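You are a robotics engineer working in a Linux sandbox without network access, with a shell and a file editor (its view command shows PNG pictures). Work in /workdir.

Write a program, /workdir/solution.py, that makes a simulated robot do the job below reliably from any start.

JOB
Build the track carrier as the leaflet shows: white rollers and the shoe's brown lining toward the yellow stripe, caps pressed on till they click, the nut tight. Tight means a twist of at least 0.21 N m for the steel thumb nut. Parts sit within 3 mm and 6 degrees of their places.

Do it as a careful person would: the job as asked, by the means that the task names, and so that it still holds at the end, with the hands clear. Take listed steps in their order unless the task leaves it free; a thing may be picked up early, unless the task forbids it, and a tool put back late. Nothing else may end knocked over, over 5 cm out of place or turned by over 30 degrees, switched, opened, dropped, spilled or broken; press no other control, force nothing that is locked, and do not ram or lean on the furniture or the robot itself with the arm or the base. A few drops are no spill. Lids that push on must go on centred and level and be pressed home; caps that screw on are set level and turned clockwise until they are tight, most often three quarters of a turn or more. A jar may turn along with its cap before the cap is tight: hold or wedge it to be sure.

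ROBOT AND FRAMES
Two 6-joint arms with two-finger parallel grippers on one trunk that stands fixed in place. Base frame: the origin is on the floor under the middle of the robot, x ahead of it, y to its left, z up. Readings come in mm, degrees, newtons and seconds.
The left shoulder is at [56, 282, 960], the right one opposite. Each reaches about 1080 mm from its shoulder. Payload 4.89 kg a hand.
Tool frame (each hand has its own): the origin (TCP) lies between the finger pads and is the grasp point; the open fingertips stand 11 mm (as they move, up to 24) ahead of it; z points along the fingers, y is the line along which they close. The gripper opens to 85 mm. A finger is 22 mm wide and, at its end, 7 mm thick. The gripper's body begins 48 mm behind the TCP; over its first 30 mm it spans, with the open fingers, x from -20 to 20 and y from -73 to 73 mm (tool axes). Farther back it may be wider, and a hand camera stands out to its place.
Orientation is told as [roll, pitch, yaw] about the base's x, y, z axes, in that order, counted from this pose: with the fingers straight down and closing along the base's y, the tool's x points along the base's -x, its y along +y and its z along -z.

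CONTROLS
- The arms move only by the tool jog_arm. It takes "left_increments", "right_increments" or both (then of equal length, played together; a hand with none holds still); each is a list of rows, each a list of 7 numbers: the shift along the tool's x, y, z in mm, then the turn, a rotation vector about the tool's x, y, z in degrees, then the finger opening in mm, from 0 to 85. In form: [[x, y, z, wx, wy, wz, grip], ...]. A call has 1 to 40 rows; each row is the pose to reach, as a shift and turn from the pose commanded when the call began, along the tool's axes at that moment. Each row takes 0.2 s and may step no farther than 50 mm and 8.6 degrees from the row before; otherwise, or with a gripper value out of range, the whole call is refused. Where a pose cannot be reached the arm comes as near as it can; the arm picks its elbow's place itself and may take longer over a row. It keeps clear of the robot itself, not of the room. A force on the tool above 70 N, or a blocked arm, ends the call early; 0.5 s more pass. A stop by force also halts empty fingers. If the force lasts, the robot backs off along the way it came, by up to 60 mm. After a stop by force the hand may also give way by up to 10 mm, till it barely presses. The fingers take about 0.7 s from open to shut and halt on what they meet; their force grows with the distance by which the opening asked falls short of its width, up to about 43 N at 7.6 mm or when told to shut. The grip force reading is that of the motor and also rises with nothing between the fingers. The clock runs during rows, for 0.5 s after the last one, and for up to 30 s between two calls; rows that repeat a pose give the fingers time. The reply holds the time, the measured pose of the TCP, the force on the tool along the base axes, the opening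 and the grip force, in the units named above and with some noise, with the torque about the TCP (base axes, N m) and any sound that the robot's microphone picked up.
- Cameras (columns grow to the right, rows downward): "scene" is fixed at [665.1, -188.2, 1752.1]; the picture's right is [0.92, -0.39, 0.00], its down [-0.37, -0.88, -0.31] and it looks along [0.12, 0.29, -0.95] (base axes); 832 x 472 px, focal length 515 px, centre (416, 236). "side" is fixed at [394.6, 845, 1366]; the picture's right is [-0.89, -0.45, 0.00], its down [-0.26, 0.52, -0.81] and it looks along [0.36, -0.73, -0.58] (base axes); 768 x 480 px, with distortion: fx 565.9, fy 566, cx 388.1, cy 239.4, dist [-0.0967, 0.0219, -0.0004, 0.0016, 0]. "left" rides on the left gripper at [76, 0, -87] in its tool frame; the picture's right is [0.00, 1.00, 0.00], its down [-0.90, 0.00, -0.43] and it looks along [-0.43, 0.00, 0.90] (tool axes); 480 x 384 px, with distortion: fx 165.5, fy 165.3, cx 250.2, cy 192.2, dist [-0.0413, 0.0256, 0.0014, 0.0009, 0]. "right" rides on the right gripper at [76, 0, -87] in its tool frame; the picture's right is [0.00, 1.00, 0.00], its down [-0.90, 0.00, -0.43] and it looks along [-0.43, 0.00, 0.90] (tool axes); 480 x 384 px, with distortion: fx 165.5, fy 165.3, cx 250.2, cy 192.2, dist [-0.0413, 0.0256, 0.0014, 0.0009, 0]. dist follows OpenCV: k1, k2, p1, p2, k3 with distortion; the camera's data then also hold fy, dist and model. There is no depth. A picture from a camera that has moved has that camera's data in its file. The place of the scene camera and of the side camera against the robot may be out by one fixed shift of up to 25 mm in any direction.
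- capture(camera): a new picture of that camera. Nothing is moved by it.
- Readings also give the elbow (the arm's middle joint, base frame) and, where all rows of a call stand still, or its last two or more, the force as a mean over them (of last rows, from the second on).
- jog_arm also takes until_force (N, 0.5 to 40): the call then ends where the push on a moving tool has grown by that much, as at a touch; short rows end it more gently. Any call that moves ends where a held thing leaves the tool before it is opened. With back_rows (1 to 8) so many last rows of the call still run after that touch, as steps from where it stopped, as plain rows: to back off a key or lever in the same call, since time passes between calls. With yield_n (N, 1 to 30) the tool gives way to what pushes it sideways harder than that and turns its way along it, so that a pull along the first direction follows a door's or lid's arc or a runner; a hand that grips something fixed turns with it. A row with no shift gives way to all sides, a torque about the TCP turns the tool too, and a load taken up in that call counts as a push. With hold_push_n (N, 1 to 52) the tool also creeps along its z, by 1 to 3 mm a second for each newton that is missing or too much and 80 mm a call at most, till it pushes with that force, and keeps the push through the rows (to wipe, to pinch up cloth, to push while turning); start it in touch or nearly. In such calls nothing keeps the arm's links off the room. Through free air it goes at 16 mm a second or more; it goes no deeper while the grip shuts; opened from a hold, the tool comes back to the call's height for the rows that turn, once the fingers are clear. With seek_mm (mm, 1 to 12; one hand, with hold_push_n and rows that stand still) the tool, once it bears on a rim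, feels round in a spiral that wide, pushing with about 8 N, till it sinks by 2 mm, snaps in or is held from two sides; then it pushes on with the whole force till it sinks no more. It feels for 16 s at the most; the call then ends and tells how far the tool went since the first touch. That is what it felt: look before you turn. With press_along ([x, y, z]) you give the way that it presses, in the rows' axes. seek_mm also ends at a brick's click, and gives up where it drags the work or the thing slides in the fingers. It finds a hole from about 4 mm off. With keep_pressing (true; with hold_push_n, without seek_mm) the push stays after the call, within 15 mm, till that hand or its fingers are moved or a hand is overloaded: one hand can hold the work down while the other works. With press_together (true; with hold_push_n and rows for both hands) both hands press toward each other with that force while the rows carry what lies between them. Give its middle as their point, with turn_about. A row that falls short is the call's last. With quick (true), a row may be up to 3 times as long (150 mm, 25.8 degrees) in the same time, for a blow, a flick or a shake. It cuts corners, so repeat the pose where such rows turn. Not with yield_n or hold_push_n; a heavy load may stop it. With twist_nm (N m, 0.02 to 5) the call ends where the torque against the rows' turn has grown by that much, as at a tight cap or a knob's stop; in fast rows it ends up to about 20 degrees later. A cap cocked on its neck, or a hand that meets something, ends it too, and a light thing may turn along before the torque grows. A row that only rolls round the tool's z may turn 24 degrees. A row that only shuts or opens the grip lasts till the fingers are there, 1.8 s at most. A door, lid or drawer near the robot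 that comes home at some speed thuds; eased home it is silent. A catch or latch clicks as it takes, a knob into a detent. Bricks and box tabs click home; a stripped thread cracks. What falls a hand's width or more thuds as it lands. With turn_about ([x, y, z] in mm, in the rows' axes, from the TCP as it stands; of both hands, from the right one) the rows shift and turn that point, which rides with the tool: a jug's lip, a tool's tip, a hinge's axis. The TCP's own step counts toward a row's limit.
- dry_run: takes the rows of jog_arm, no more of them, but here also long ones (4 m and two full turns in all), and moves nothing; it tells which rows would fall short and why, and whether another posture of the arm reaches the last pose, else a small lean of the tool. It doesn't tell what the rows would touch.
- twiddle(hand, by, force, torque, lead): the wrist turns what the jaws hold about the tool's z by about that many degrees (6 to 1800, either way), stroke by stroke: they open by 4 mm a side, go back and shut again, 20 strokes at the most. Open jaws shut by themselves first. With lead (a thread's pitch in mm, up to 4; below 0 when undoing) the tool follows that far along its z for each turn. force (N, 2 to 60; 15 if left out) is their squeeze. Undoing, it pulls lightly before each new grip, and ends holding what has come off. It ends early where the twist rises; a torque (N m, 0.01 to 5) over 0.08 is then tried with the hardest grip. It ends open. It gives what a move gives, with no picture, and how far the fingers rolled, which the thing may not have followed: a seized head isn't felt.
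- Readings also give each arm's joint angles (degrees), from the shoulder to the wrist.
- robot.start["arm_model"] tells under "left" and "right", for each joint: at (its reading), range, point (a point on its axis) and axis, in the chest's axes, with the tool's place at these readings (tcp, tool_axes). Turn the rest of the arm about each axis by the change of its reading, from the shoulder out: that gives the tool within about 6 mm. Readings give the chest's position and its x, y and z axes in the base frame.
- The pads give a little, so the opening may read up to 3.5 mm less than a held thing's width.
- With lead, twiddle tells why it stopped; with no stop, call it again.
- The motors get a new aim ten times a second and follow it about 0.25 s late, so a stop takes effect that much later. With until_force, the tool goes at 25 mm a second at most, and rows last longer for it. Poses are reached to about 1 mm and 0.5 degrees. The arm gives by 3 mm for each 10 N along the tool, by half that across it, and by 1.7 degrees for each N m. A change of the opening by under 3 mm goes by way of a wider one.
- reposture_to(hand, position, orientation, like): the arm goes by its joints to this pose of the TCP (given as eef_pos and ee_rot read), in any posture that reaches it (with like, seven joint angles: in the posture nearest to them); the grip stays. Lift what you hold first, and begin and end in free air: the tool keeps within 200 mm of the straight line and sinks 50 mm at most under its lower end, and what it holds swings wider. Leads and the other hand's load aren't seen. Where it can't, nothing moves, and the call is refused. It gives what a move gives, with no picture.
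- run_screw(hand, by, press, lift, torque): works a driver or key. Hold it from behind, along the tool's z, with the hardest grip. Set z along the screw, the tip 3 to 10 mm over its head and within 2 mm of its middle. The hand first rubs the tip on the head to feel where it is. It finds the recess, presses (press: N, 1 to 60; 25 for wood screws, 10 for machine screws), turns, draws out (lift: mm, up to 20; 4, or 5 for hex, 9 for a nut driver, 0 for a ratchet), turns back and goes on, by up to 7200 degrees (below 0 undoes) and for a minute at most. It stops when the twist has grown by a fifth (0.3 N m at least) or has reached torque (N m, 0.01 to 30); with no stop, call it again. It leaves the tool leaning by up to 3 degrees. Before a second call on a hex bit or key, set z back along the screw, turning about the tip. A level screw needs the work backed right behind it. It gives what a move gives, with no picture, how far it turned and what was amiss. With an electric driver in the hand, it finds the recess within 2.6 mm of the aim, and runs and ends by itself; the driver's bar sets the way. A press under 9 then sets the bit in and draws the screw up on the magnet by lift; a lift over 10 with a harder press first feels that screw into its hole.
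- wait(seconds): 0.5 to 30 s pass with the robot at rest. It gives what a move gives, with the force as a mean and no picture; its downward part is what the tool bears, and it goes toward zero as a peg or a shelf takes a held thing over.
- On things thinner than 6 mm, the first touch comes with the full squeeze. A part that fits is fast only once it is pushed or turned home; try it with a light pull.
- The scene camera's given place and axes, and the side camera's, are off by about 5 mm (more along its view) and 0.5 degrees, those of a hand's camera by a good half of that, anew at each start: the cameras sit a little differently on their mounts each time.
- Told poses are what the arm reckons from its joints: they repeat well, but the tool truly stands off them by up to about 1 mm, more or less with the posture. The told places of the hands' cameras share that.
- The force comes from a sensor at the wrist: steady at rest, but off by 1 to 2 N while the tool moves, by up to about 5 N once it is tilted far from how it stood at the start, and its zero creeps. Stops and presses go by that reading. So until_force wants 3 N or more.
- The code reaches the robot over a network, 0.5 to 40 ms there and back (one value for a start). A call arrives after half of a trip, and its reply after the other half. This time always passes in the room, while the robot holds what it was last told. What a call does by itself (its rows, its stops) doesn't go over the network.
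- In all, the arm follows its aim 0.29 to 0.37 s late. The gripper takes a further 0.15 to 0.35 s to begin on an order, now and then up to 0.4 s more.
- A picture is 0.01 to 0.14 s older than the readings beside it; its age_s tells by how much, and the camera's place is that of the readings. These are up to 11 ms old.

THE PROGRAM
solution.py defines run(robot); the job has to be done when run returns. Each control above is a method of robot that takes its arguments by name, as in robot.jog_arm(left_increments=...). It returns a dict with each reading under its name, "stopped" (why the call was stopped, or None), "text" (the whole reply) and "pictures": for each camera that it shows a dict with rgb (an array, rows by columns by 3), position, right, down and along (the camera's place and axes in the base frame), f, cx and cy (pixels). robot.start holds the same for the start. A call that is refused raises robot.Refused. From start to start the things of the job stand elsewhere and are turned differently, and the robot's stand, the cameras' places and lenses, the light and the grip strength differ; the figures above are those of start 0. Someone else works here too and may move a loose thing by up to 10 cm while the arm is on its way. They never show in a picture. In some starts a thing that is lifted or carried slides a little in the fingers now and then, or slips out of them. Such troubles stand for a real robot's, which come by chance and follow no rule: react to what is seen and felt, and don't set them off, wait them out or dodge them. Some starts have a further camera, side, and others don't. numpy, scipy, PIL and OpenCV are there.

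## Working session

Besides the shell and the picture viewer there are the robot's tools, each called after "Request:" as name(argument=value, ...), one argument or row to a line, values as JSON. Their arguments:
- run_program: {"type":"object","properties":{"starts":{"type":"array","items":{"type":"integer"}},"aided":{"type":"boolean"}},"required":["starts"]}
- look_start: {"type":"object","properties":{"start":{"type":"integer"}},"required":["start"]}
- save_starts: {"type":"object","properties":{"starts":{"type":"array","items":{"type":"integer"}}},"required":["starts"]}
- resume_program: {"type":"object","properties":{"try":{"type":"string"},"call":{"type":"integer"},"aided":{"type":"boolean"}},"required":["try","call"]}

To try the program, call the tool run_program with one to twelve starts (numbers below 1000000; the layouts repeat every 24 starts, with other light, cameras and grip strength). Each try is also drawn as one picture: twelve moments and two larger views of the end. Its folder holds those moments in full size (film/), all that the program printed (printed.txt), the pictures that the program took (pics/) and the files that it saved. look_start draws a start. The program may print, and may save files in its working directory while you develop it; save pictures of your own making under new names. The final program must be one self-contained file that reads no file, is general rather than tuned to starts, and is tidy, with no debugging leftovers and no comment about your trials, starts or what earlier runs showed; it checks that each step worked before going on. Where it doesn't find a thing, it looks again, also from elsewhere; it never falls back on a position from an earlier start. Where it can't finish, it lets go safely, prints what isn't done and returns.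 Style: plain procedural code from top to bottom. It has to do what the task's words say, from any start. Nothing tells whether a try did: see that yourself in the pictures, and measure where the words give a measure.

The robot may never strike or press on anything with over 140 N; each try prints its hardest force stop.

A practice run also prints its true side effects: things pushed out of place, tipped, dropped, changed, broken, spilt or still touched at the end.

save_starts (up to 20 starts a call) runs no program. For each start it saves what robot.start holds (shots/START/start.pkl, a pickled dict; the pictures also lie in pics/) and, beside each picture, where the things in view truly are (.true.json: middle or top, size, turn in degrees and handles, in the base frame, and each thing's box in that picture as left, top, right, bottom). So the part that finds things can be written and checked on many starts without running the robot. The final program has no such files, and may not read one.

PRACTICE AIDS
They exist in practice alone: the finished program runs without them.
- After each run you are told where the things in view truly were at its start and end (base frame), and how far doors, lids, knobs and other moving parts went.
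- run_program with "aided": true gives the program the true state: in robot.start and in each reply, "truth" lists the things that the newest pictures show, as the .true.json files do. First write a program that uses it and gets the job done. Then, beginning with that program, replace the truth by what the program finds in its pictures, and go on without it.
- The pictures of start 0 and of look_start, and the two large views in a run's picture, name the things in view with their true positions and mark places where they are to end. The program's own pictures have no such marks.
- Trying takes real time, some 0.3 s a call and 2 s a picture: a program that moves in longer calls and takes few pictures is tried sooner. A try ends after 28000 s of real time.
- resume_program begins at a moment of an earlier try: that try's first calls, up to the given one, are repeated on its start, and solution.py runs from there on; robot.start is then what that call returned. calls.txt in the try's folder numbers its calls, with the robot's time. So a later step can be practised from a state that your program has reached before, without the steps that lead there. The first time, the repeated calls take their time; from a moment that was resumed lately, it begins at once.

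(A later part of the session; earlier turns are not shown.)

View /workdir/v/a.png

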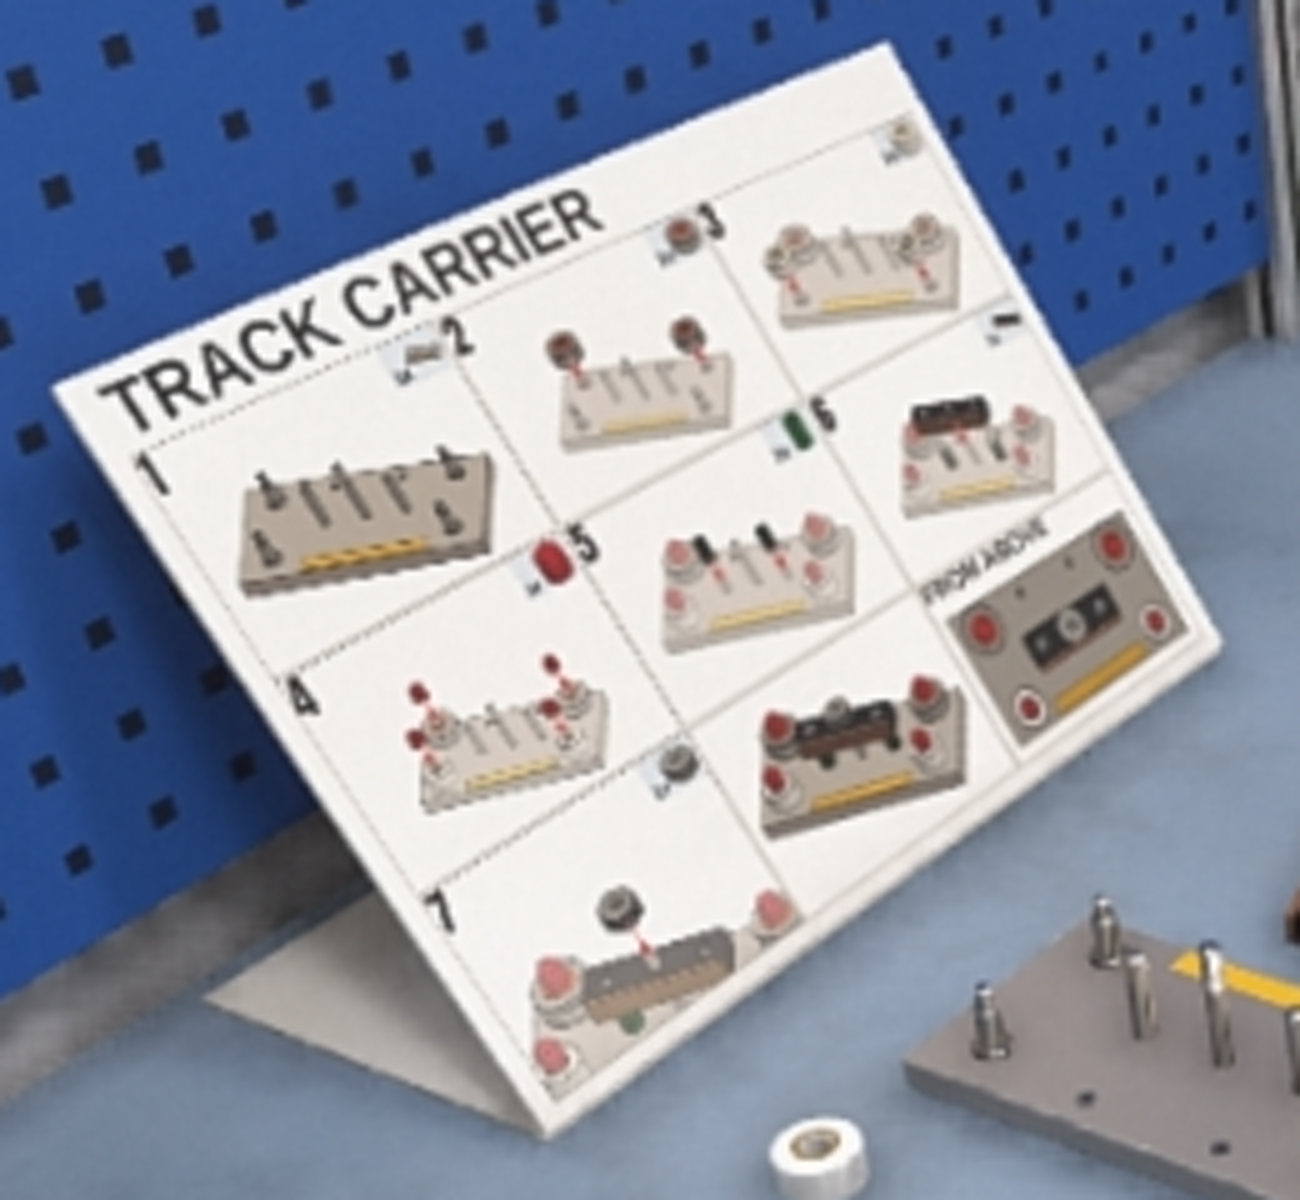

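View /workdir/v/sc0.png

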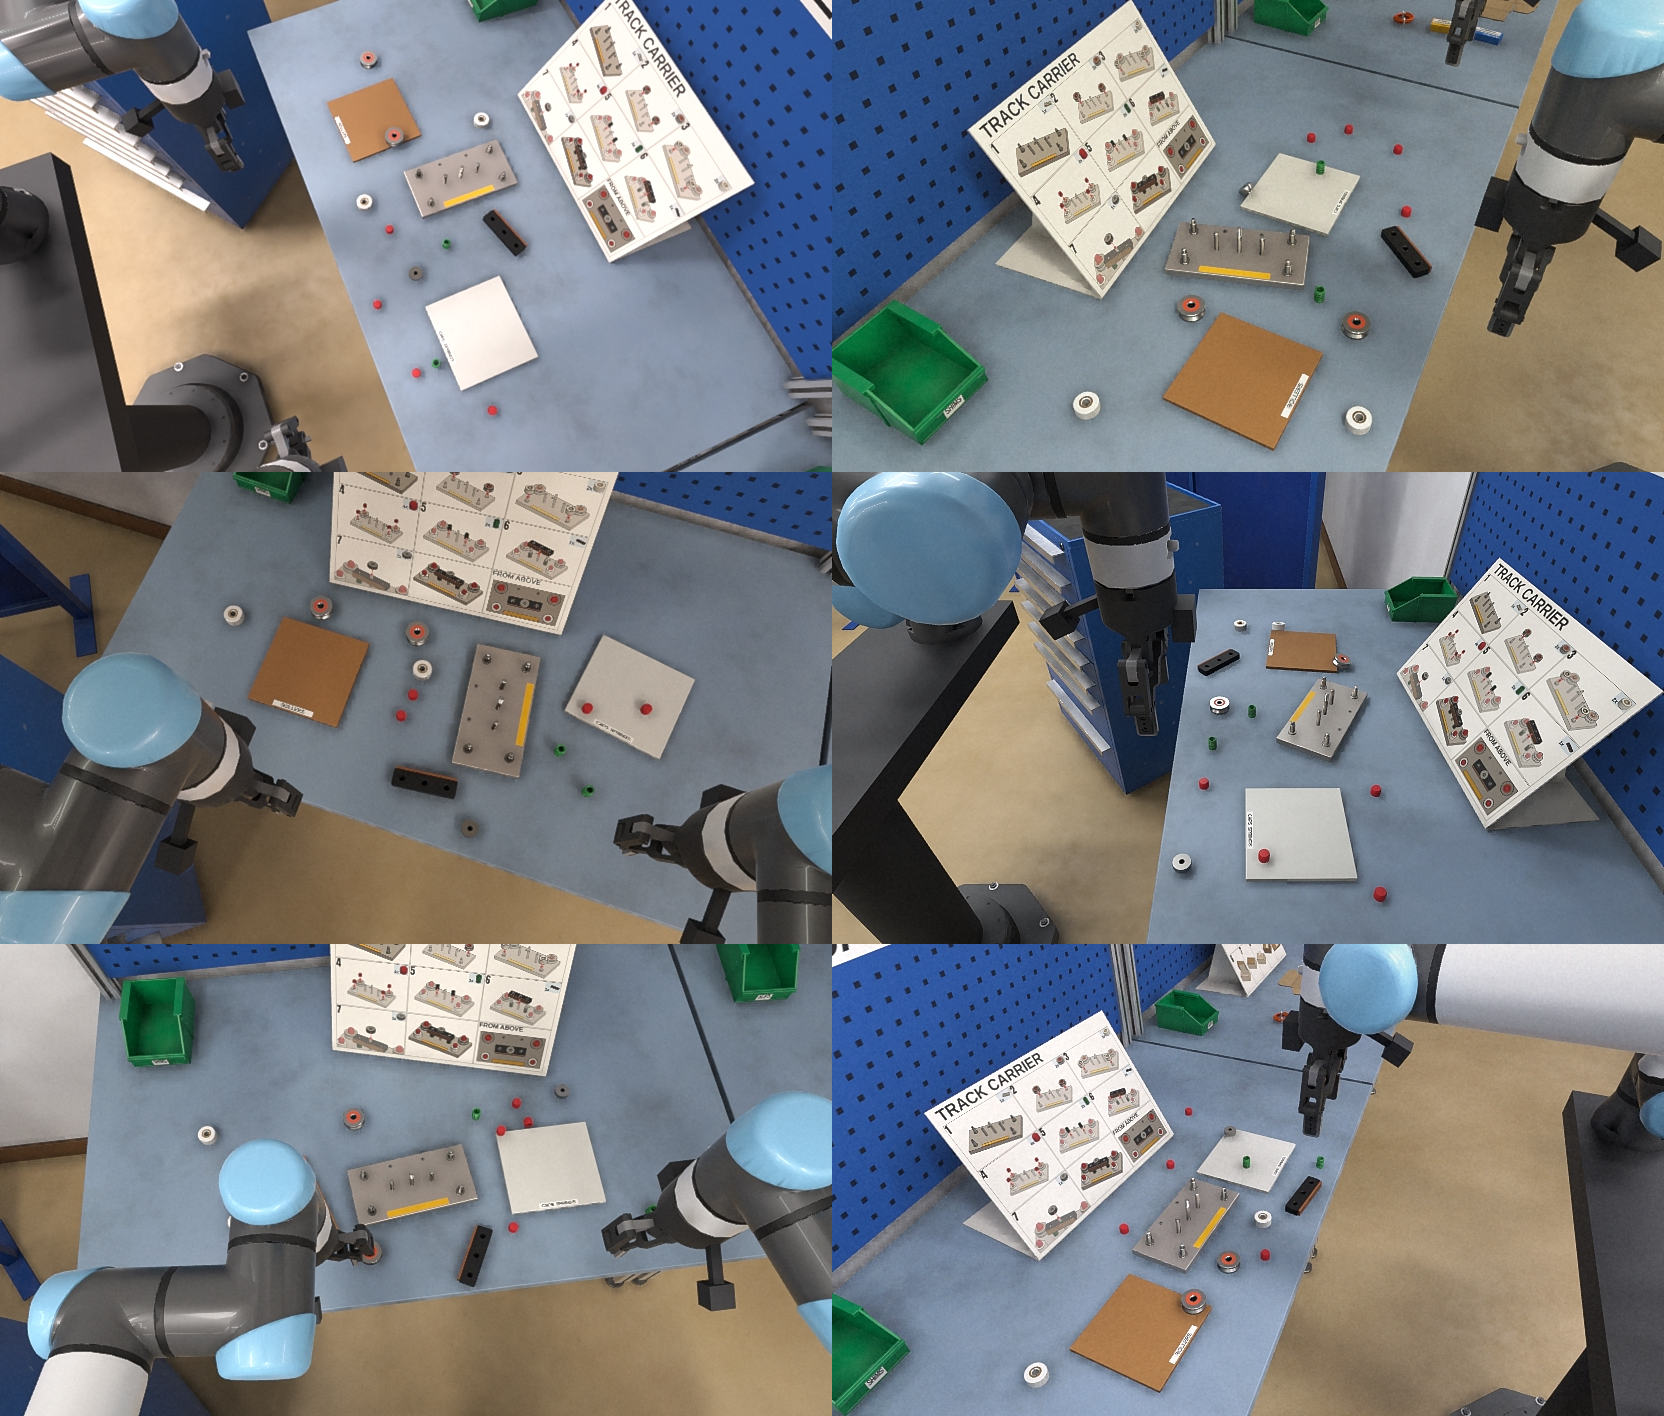

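View /workdir/v/sc1.png

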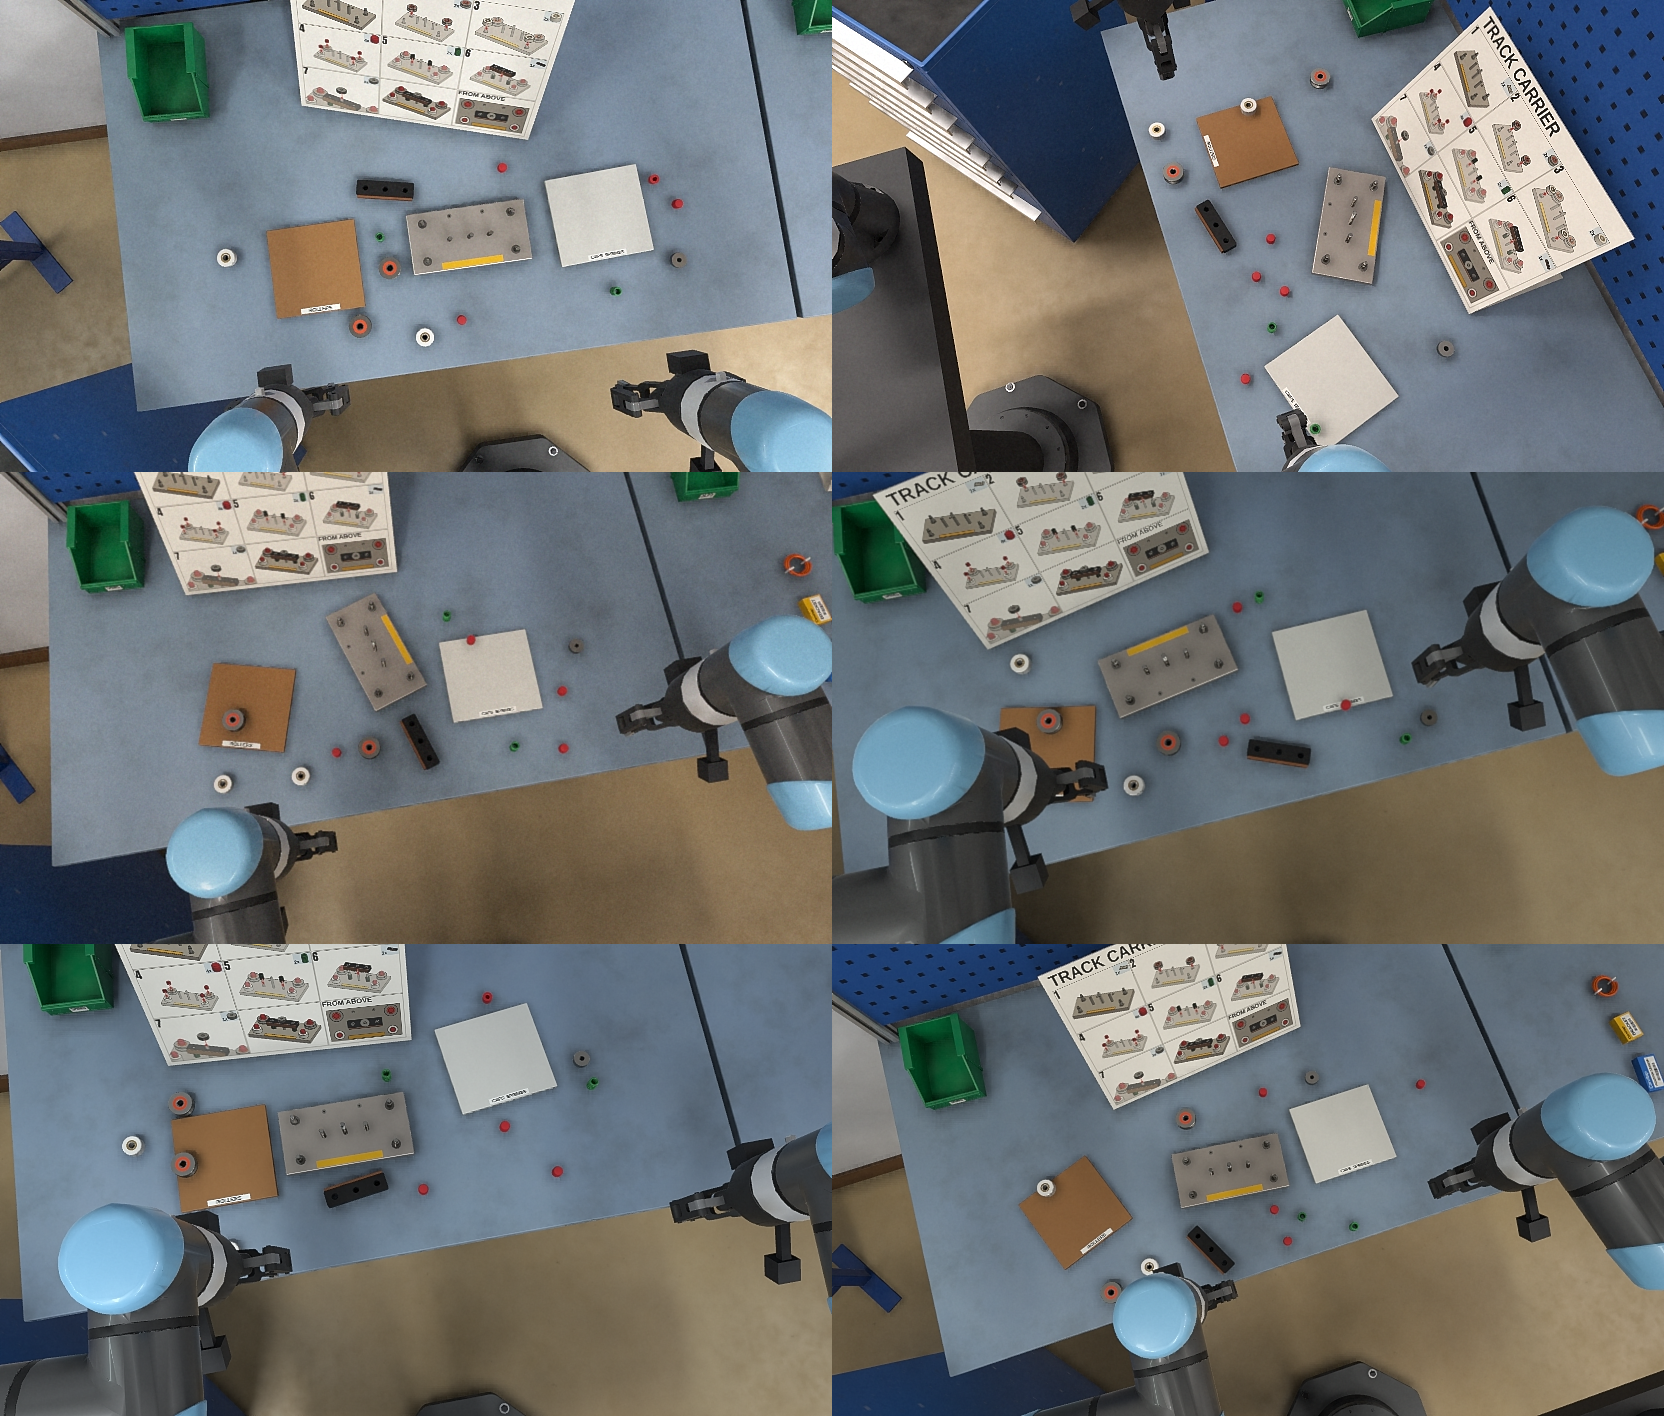

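View /workdir/v/sc2.png

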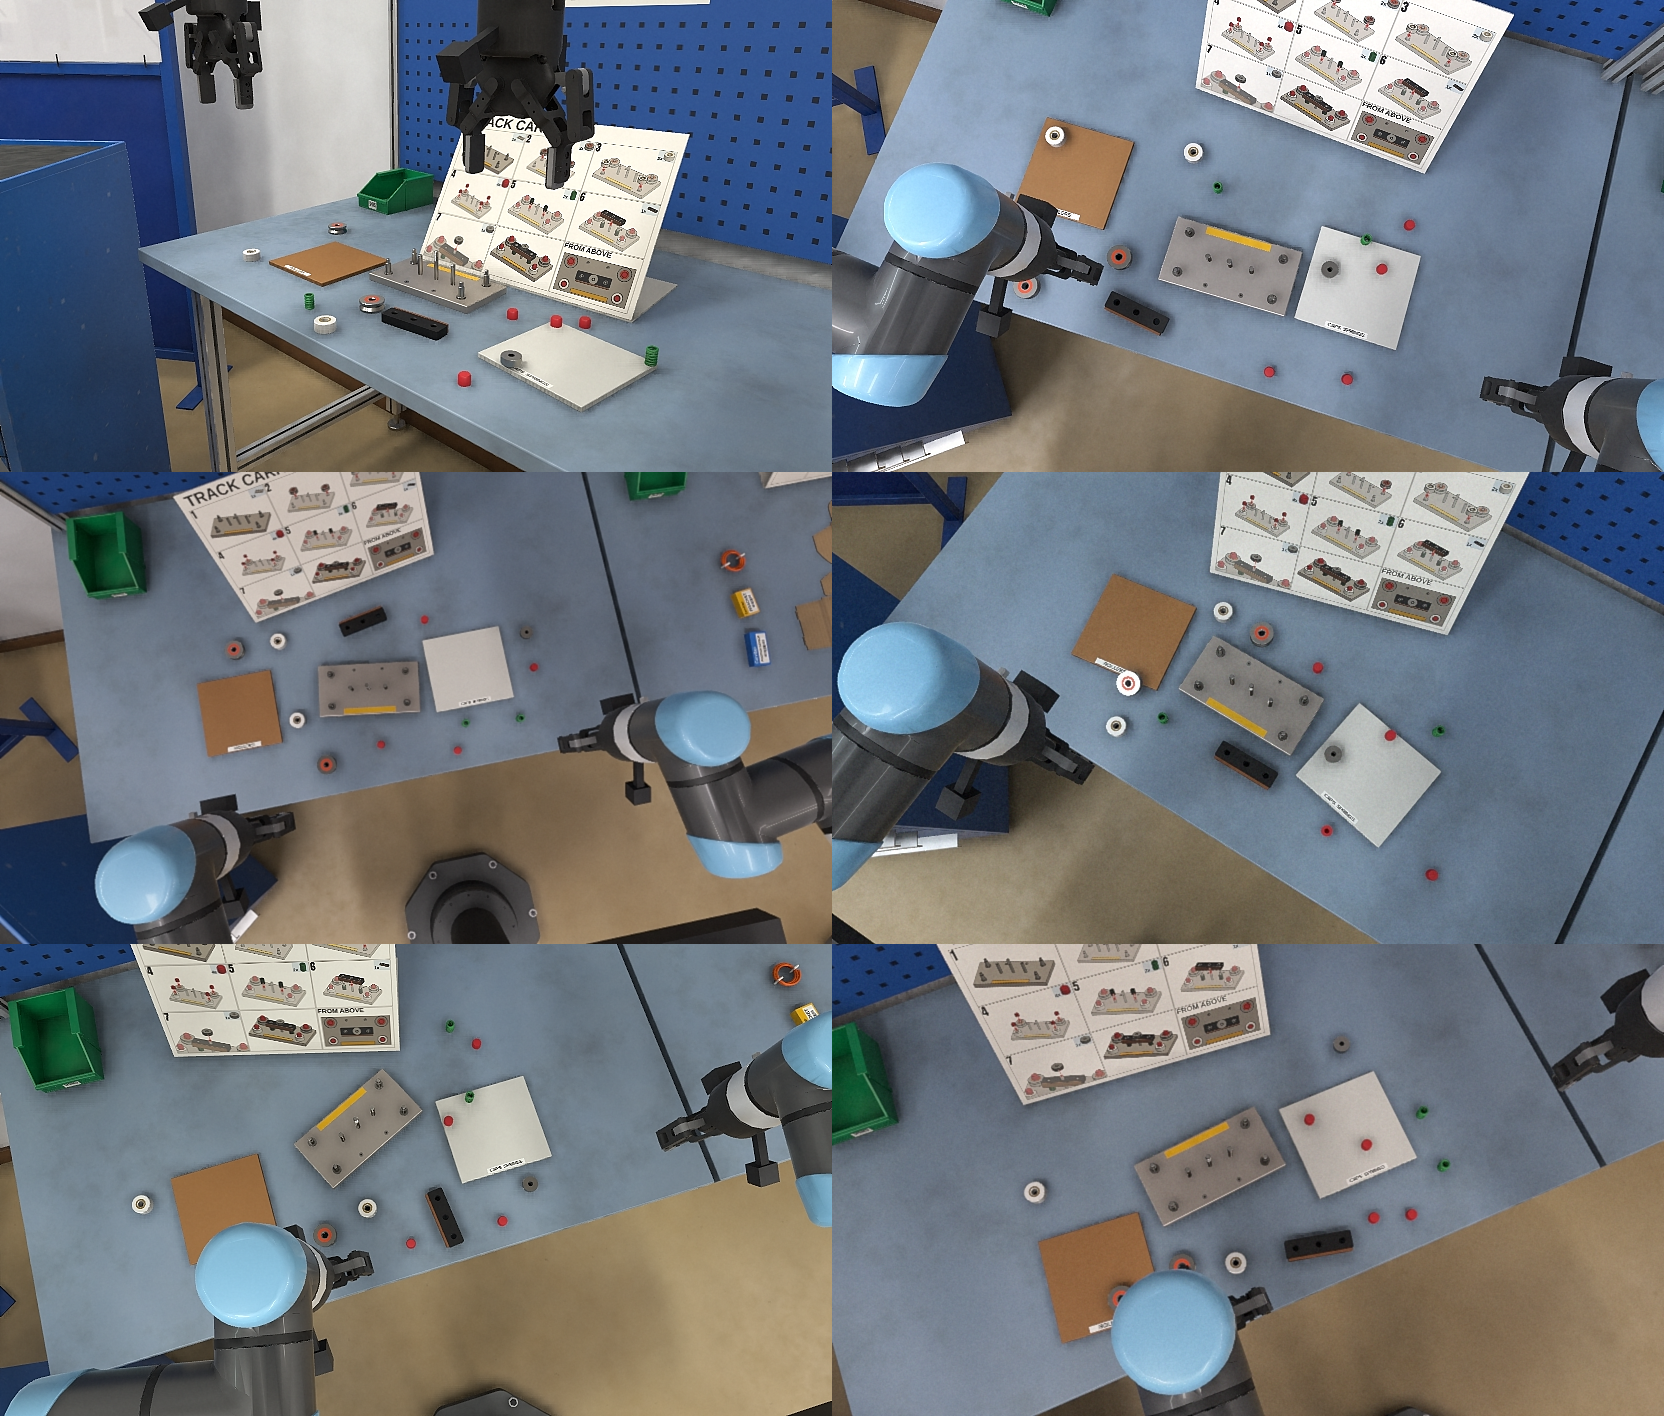

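View /workdir/v/sc3.png

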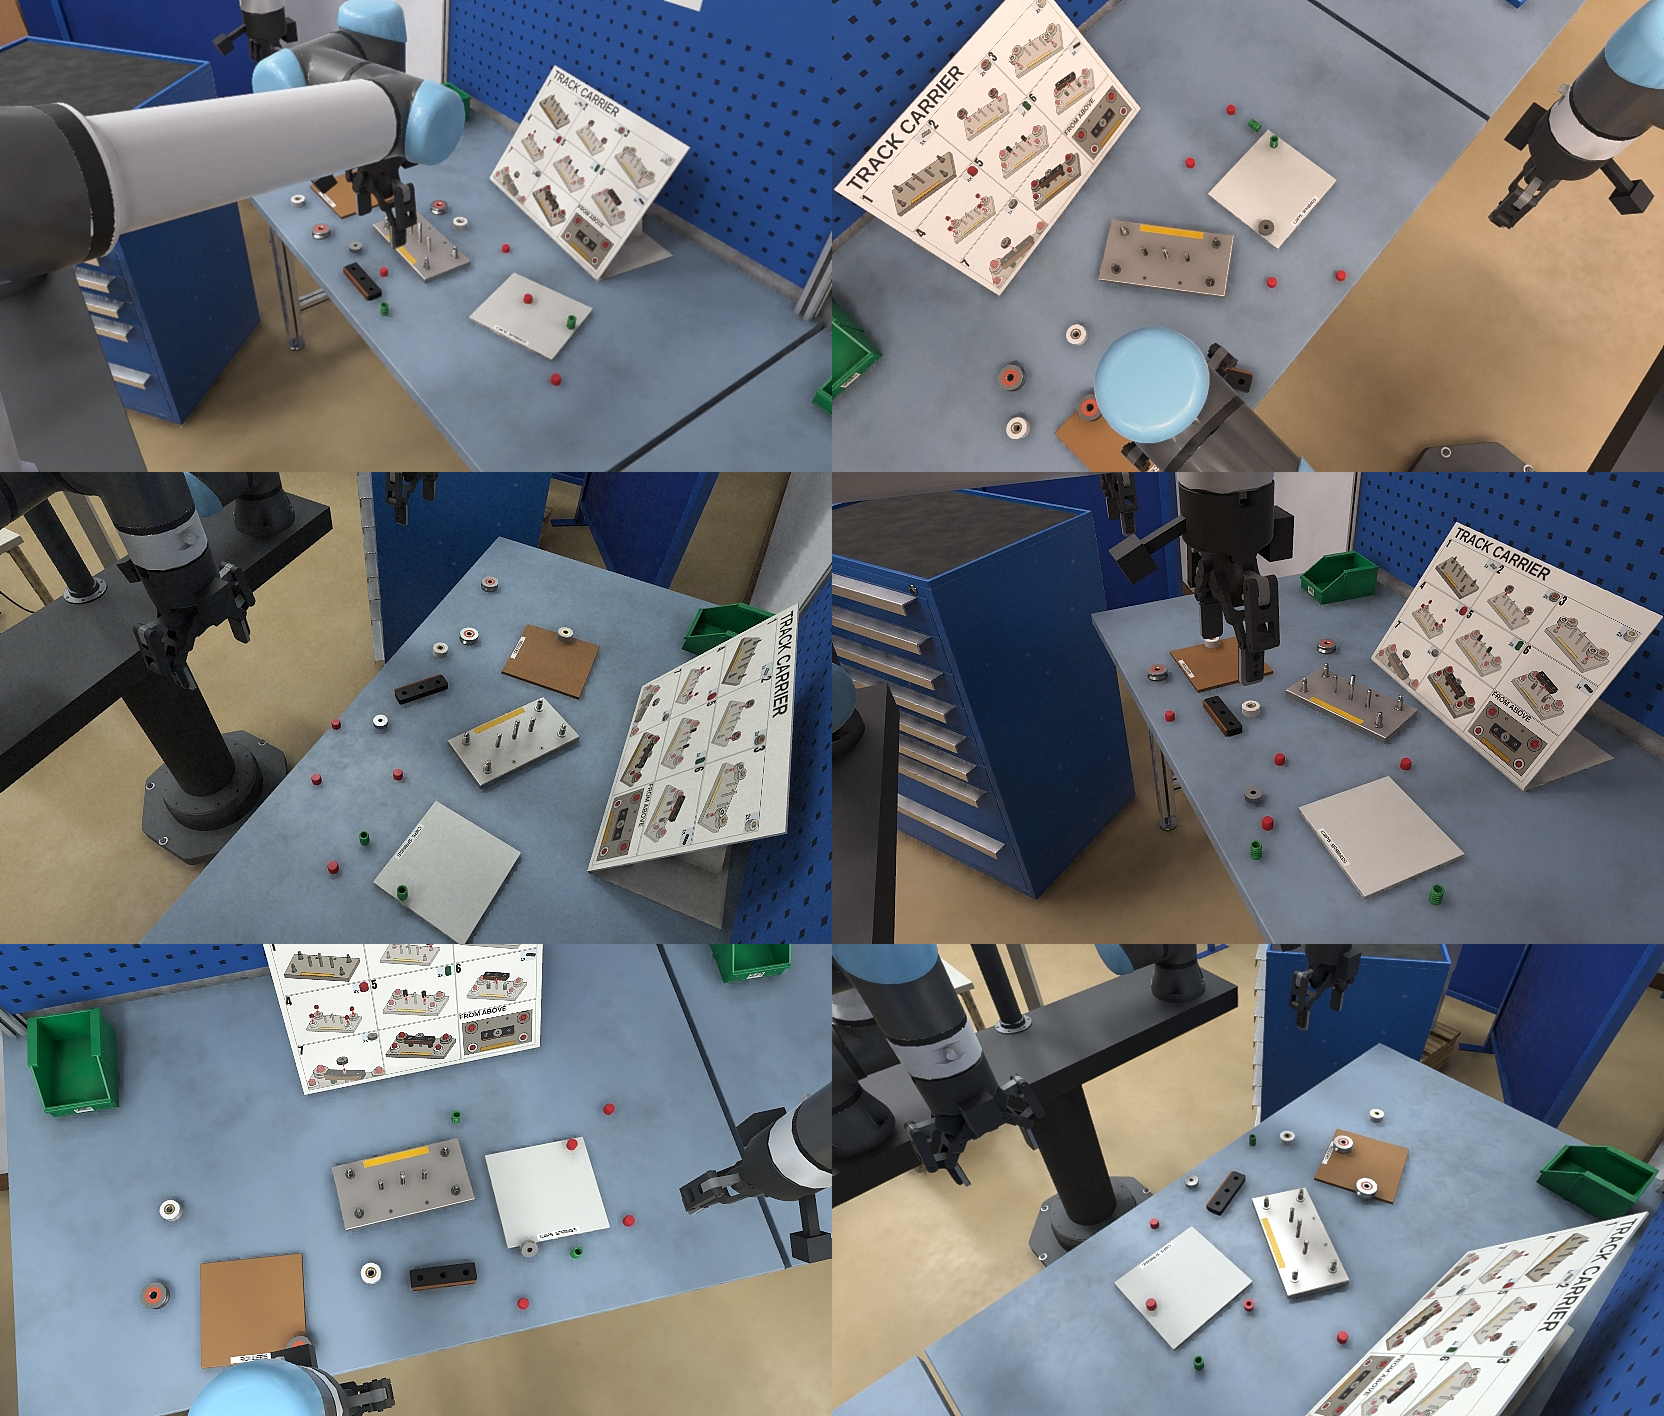

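```bash
cd /workdir; mkdir -p dev; cat > dev/base0.py <<'E'
import numpy as np, cv2, pickle, time
from scipy.spatial.transform import Rotation as Rot
R0=np.diag([-1.,1.,-1.])
def rpy(r,p,y): return Rot.from_euler('xyz',[r,p,y],degrees=True).as_matrix()@R0
S={}
def pose(h):
    r=S['last']; return np.array(r[h+'_eef_pos'],float), rpy(*r[h+'_ee_rot'])
def call(name,**k):
    r=getattr(S['robot'],name)(**k)
    if 'left_eef_pos' in r: S['last']=r
    return r
def rows(h,p,R,g,step=45,astep=8,hold=0):
    p0,Ra=pose(h)
    d=Ra.T@(np.array(p,float)-p0); w=Rot.from_matrix(Ra.T@R).as_rotvec(degrees=True)
    n=int(max(1,np.ceil(np.linalg.norm(d)/step),np.ceil(np.linalg.norm(w)/astep)))
    out=[[*(d*i/n),*(w*i/n),g] for i in range(1,n+1)]
    out+= [out[-1]]*hold
    return [[float(x) for x in r] for r in out]
def move(h,p,R,g,step=45,astep=8,hold=0,**k):
    rr=rows(h,p,R,g,step,astep,hold)
    r=call('jog_arm',**{h+'_increments':rr[:40]},**k)
    if r['stopped']: print('STOP',r['stopped'])
    return r
def snap(cam,tag=''):
    r=call('capture',camera=cam)
    p=r['pictures'][cam]
    S.setdefault('pics',[]).append((tag,cam,p,{k:v for k,v in S['last'].items() if k!='pictures'}))
    return p
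def dump(): pickle.dump(S.get('pics',[]),open('pics.pkl','wb'))
E
cat dev/base0.py > solution.py; cat >> solution.py <<'E'
def run(robot):
    S['robot']=robot; S['last']=robot.start
    T=robot.start['truth']; print(T)
    T=T['things'] if isinstance(T,dict) else T
    deck=[t for t in T if t['name']=='carrier deck'][0]
    c=np.array(deck['centre'])
    t0=time.time()
    r=move('left',[c[0],c[1],950],rpy(0,0,0),85); print(r['text'],list(r),list(r['pictures']),time.time()-t0)
    r=call('capture',camera='left'); print(r['text'],list(r),time.time()-t0)
    for yaw in (0,60,120,-60,-120):
        r=move('left',[c[0],c[1],850],rpy(0,0,yaw),85); print(r['text'])
        snap('left','deck')
    r=move('left',[c[0],c[1],850],rpy(0,0,0),85)
    for t in T:
        if t['name'] in ('carrier deck','kit board'): continue
        if t['centre'][1]<-100: continue
        q=np.array(t['centre'])
        move('left',[*pose('left')[0][:2],850],rpy(0,0,0),85)
        move('left',[q[0]+30,q[1],850],rpy(0,0,0),85)
        move('left',[q[0]+30,q[1],q[2]+45 if t['centre'][0]<900 else 830],rpy(0,0,0),85)
        snap('left',t['name'])
    move('left',[*pose('left')[0][:2],950],rpy(0,0,0),85)
    for y,z in ((200,950),(60,950),(60,880),(200,880)):
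        move('left',[1020,y,z],rpy(0,-25,0),85)
        snap('left','leaflet')
    move('left',[800,300,1000],rpy(0,0,0),85)
    dump()
E
```

```text
(no output)
```

Request:
run_program(
  starts=[0],
  aided=true,
)

```text
start 0: the program ran to its end; ended at 71 s after 59 calls; force stops 0; side effects: none; picture: runs/003_start0/film.png
truly, at the start (base frame, mm): carrier deck middle [920.0, 197.0, 773.0], turned -2.0 degrees; grooved steel roller middle [827.0, 336.0, 756.0], turned 136.0 degrees; grooved steel roller middle [849.0, 547.0, 748.0], turned 12.0 degrees; white roller middle [715.0, 222.0, 748.0], turned -30.0 degrees; white roller middle [1019.0, 304.0, 748.0], turned 96.0 degrees; green spring middle [834.0, 74.0, 752.0], turned 25.0 degrees; green spring middle [721.0, -132.0, 752.0], turned 70.0 degrees; belt shoe middle [954.0, 52.0, 747.0], turned 106.0 degrees; red axle cap middle [661.0, 15.0, 747.0], turned -152.0 degrees; red axle cap middle [681.0, -133.0, 747.0], turned 89.0 degrees; red axle cap middle [740.0, 149.0, 747.0], turned 9.0 degrees; red axle cap middle [783.0, -248.0, 747.0], turned 142.0 degrees; steel thumb nut middle [753.0, 42.0, 747.0], turned -35.0 degrees; kit board middle [804.0, 402.0, 744.0], turned -89.0 degrees
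truly, at the end (base frame, mm): carrier deck middle [920.0, 197.0, 773.0], turned -2.0 degrees; grooved steel roller middle [827.0, 336.0, 756.0], turned 136.0 degrees; grooved steel roller middle [849.0, 547.0, 748.0], turned 12.0 degrees; white roller middle [715.0, 222.0, 748.0], turned -30.0 degrees; white roller middle [1019.0, 304.0, 748.0], turned 96.0 degrees; green spring middle [834.0, 74.0, 752.0], turned 25.0 degrees; green spring middle [721.0, -132.0, 752.0], turned 70.0 degrees; belt shoe middle [954.0, 52.0, 747.0], turned 106.0 degrees; red axle cap middle [661.0, 15.0, 747.0], turned -152.0 degrees; red axle cap middle [681.0, -133.0, 747.0], turned 89.0 degrees; red axle cap middle [740.0, 149.0, 747.0], turned 9.0 degrees; red axle cap middle [783.0, -248.0, 747.0], turned 142.0 degrees; steel thumb nut middle [753.0, 42.0, 747.0], turned -35.0 degrees; kit board middle [804.0, 402.0, 744.0], turned -89.0 degrees
: 85.2
right_gripper_force: 0.0
right_joint angles: [8.4, -0.9, 0.0, 99.0, 98.1, 90.0, 8.4]
right_elbow: [52.0, -414.2, 1384.9]
left joints allow a turn about the tool's z of: [240.0, -110.0]
chest position: [-0.1, 0.2, 959.9]
chest axes: [[1.0, 0.0, 0.0], [0.0, 1.0, 0.0], [0.0, 0.0, 1.0]]
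clock: 8.5
left_eef_pos: [920.6, 197.4, 850.1]
left_ee_rot: [0.0, 0.0, 120.0]
left_ft_force: [-0.2, -0.8, 0.5]
left_wrist_torque: [0.13, -0.04, -0.01]
left_opening: 85.2
left_gripper_force: 0.0
left_joint angles: [5.8, 66.2, 0.0, 29.7, 95.8, 90.0, 125.9]
left_elbow: [446.0, 374.0, 1132.1]
right_eef_pos: [516.7, -217.1, 1087.9]
right_ee_rot: [0.0, 0.0, 0.0]
right_ft_force: [0.2, 0.2, 0.0]
right_wrist_torque: [-0.04, 0.02, 0.02]
right_opening: 85.2
right_gripper_force: 0.0
right_joint angles: [8.4, -0.9, 0.0, 99.0, 98.1, 90.0, 8.4]
right_elbow: [52.0, -414.2, 1384.9]
left joints allow a turn about the tool's z of: [300.0, -50.0]
chest position: [-0.1, 0.2, 959.9]
chest axes: [[1.0, 0.0, 0.0], [0.0, 1.0, 0.0], [0.0, 0.0, 1.0]]
clock: 13.8
left_eef_pos: [920.3, 196.6, 850.6]
left_ee_rot: [-0.1, -0.1, -60.1]
left_ft_force: [-0.1, -0.7, 0.5]
left_wrist_torque: [0.11, -0.01, 0.0]
left_opening: 85.2
left_gripper_force: 0.1
left_joint angles: [5.9, 66.1, 0.0, 29.7, 95.9, 89.9, -54.3]
left_elbow: [446.0, 373.0, 1132.1]
right_eef_pos: [516.7, -217.0, 1087.9]
right_ee_rot: [0.0, 0.0, 0.0]
right_ft_force: [0.1, 0.4, 0.1]
right_wrist_torque: [-0.06, 0.02, -0.01]
right_opening: 85.2
right_gripper_force: 0.1
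right_joint angles: [8.4, -0.9, 0.0, 99.0, 98.1, 90.0, 8.4]
right_elbow: [52.0, -414.2, 1384.9]
left joints allow a turn about the tool's z of: [120.0, -230.0]
chest position: [-0.1, 0.2, 959.9]
chest axes: [[1.0, 0.0, 0.0], [0.0, 1.0, 0.0], [0.0, 0.0, 1.0]]
clock: 16.1
left_eef_pos: [919.5, 196.7, 849.3]
left_ee_rot: [-0.1, -0.1, -119.9]
left_ft_force: [-0.2, -0.6, 0.5]
left_wrist_torque: [0.09, -0.04, -0.01]
left_opening: 85.2
left_gripper_force: 0.0
left_joint angles: [5.9, 66.1, 0.0, 29.8, 95.7, 90.0, -114.0]
left_elbow: [446.0, 373.0, 1132.1]
right_eef_pos: [516.6, -217.1, 1087.9]
right_ee_rot: [0.0, 0.0, 0.0]
right_ft_force: [0.6, 0.1, 0.1]
right_wrist_torque: [-0.02, 0.09, 0.0]
right_opening: 85.2
right_gripper_force: 0.1
right_joint angles: [8.4, -0.9, 0.0, 99.0, 98.1, 90.0, 8.4]
right_elbow: [52.0, -414.2, 1384.9]
left joints allow a turn about the tool's z of: [60.0, -290.0]
chest position: [-0.1, 0.2, 959.9]
chest axes: [[1.0, 0.0, 0.0], [0.0, 1.0, 0.0], [0.0, 0.0, 1.0]]
```

```bash
cd /workdir; ls runs/003_start0 runs/003_start0/pics; head -c 6000 runs/003_start0/printed.txt | tail -c 3600; cat runs/003_start0/calls.txt | head -20
```

```text
runs/003_start0:
calls.txt
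film
film.png
pics
pics.pkl
printed.txt
solution.py

runs/003_start0/pics:
000_left.json
000_left.png
000_right.json
000_right.png
000_scene.json
000_scene.png
000_side.json
000_side.png
002_left.json
002_left.png
004_left.json
004_left.png
007_left.json
007_left.png
009_left.json
009_left.png
012_left.json
012_left.png
014_left.json
014_left.png
021_left.json
021_left.png
025_left.json
025_left.png
030_left.json
030_left.png
035_left.json
035_left.png
040_left.json
040_left.png
045_left.json
045_left.png
049_left.json
049_left.png
054_left.json
054_left.png
059_left.json
059_left.png
063_left.json
063_left.png
065_left.json
065_left.png
067_left.json
067_left.png
070_left.json
070_left.png
rque: [-0.02, 0.02, 0.0]
right_opening: 85.2
right_gripper_force: 0.0
right_joint angles: [8.4, -0.9, 0.0, 99.0, 98.1, 90.0, 8.4]
right_elbow: [52.0, -414.2, 1384.9]
left joints allow a turn about the tool's z of: [180.0, -170.0]
chest position: [-0.1, 0.1, 959.9]
chest axes: [[1.0, -0.0001, 0.0], [0.0001, 1.0, 0.0001], [0.0, -0.0001, 1.0]] ['stopped', 'text', 'clock', 'left_eef_pos', 'left_ee_rot', 'left_ft_force', 'left_wrist_torque', 'left_opening', 'left_gripper_force', 'left_joint angles', 'left_elbow', 'right_eef_pos', 'right_ee_rot', 'right_ft_force', 'right_wrist_torque', 'right_opening', 'right_gripper_force', 'right_joint angles', 'right_elbow', "left joints allow a turn about the tool's z of", 'chest position', 'chest axes', 'truth', 'pictures'] [] 1.7523751258850098
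taken ['stopped', 'text', 'taken', 'truth', 'pictures'] 2.6873645782470703
clock: 3.9
left_eef_pos: [919.7, 197.1, 850.0]
left_ee_rot: [0.0, 0.0, 0.1]
left_ft_force: [0.0, -0.4, 0.7]
left_wrist_torque: [0.07, -0.02, 0.01]
left_opening: 85.2
left_gripper_force: 0.1
left_joint angles: [5.9, 65.9, 0.0, 30.2, 96.1, 90.0, 5.9]
left_elbow: [445.1, 372.9, 1133.0]
right_eef_pos: [516.6, -217.0, 1087.9]
right_ee_rot: [0.0, 0.0, 0.0]
right_ft_force: [-0.1, 0.2, 0.4]
right_wrist_torque: [-0.02, -0.02, 0.01]
right_opening: 85.2
right_gripper_force: 0.2
right_joint angles: [8.4, -0.9, 0.0, 99.0, 98.1, 90.0, 8.4]
right_elbow: [52.0, -414.2, 1384.9]
left joints allow a turn about the tool's z of: [180.0, -170.0]
chest position: [-0.2, 0.2, 959.9]
chest axes: [[1.0, 0.0, 0.0001], [0.0, 1.0, 0.0], [-0.0001, 0.0, 1.0]]
clock: 6.2
left_eef_pos: [919.7, 197.0, 849.7]
left_ee_rot: [0.0, -0.1, 59.7]
left_ft_force: [-0.8, -0.4, 0.5]
left_wrist_torque: [0.08, -0.11, 0.01]
left_opening: 85.2
left_gripper_force: 0.1
left_joint angles: [5.9, 65.9, 0.0, 30.2, 96.1, 90.1, 65.6]
left_elbow: [445.1, 372.9, 1133.0]
right_eef_pos: [516.7, -217.0, 1087.9]
right_ee_rot: [0.0, 0.0, 0.0]
right_ft_force: [0.4, 0.5, 0.2]
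right_wrist_torque: [-0.08, 0.06, -0.01]
right_opening: 85.2
right_gripper_force: 0.0
right_joint angles: [8.4, -0.9, 0.0, 99.0, 98.1, 90.0, 8.4]
right_elbow: [52.0, -414.2, 1384.9]
left joints allow a turn about the tool's z of: [240.0, -110.0]
chest position: [-0.1, 0.2, 959.9]
chest axes: [[1.0, 0.0, 0.0], [0.0, 1.0, 0.0], [0.0, 0.0, 1.0]]
clock: 8.5
left_eef_pos: [920.6, 197.4, 850.1]
left_ee_rot: [0.0, 0.0, 120.0]
left_ft_force: [-0.2, -0.8, 0.5]
left_wrist_torque: [0.13, -0.04, -0.01]
left_opening: 85.2
left_gripper_force: 0.0
left_joint angles: [5.8, 66.2, 0.0, 29.7, 95.8, 90.0, 125.9]
left_elbow: [446.0, 374.0, 1132.1]
right_eef_pos: [516.7, -217.1, 1087.9]
right_ee_rot: [0.0, 0.0, 0.0]
right_ft_force: [0.2, 0.2, 0.0]
right_wrist_torque: [-0.04, 0.02, 0.02]
right_opening: 85.2
right_gripper_force: 0.0
right_joint angles: [8.4, -0.9, 0.0, 99.0, 98.1, 90.0, 8.4]
right_elbow: [52.0, -414.2, 1384.9]
left joints allow a turn about the tool's z of: [300.0, -50.0]
chest position: [-0.1, 0.2, 959.9]
chest axes: [[1.0, 0.0, 0.0], [0.0, 1.0, 0.0], [0.0, 0.0, 1.0]]
clock: 13.8
left_eef_pos: [920.3, 196.6, 850.6]
left_ee_rot: [-0.1, -0.1, -60.1]
left_ft_force: [-0.1, -0.7, 0.5]
left_wrist_torque: [0.11, -0.01, 0.0]
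left_opening: 85.2
left_gripper_force: 0.1
left_joint angles: [5.9, 66.1, 0.0, 29.7, 95.9, 89.9, -54.3]
left_elbow: [446.0, 373.0, 1132.1]
right_eef_pos: [516.7, -217.0, 1087.9]
right_ee_rot: [0.0, 0.0, 0.0]
right_ft_force: [0.1, 0.4, 0.1]
right_wrist_torque: [-0.06, 0.02, -0.01]
right_opening: 85.2
right_gripper_force: 0.1
right_joint angles: [8.4, -0.9, 0.0, 99.0, 98.1, 90.1 2.5 s jog_arm
2 2.6 s capture
3 3.9 s jog_arm
4 3.9 s capture
5 6.2 s jog_arm
6 6.2 s capture
7 8.5 s jog_arm
8 8.5 s capture
9 13.8 s jog_arm
10 13.9 s capture
11 16.1 s jog_arm
12 16.2 s capture
13 19.9 s jog_arm
14 20.8 s jog_arm
15 23.1 s jog_arm
16 25.1 s jog_arm
17 25.1 s capture
18 26.2 s jog_arm
19 27.9 s jog_arm
20 29.0 s jog_arm
```

```bash
cd /workdir; cat > dev/mont.py <<'E'
import sys,cv2,numpy as np
def mont(ims,cols,scale=1,out='/workdir/v/a.png',labels=None):
    o=[]
    for i,x in enumerate(ims):
        x=cv2.resize(x,None,fx=scale,fy=scale,interpolation=cv2.INTER_CUBIC) if scale!=1 else x.copy()
        if labels: cv2.putText(x,str(labels[i]),(3,14),0,0.5,(0,255,255),1)
        o.append(x)
    H=max(x.shape[0] for x in o);W=max(x.shape[1] for x in o)
    o=[np.pad(x,((0,H-x.shape[0]),(0,W-x.shape[1]),(0,0))) for x in o]
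    while len(o)%cols:o.append(o[0]*0)
    cv2.imwrite(out,np.vstack([np.hstack(o[i:i+cols]) for i in range(0,len(o),cols)]))
E
cd dev; python3 -c "
from mont import *
import pickle
P=pickle.load(open('../runs/003_start0/pics.pkl','rb'))
I=[p[2]['rgb'][...,::-1] for p in P]
print(len(I))
mont([i[40:290,90:410] for i in I[:4]],2,2.6,'../v/a.png')
mont([i[100:280,160:340] for i in I[5:14]],3,3,'../v/b.png')
mont([i[:300] for i in I[14:]],2,2,'../v/c.png')
"
```

```text
18
```

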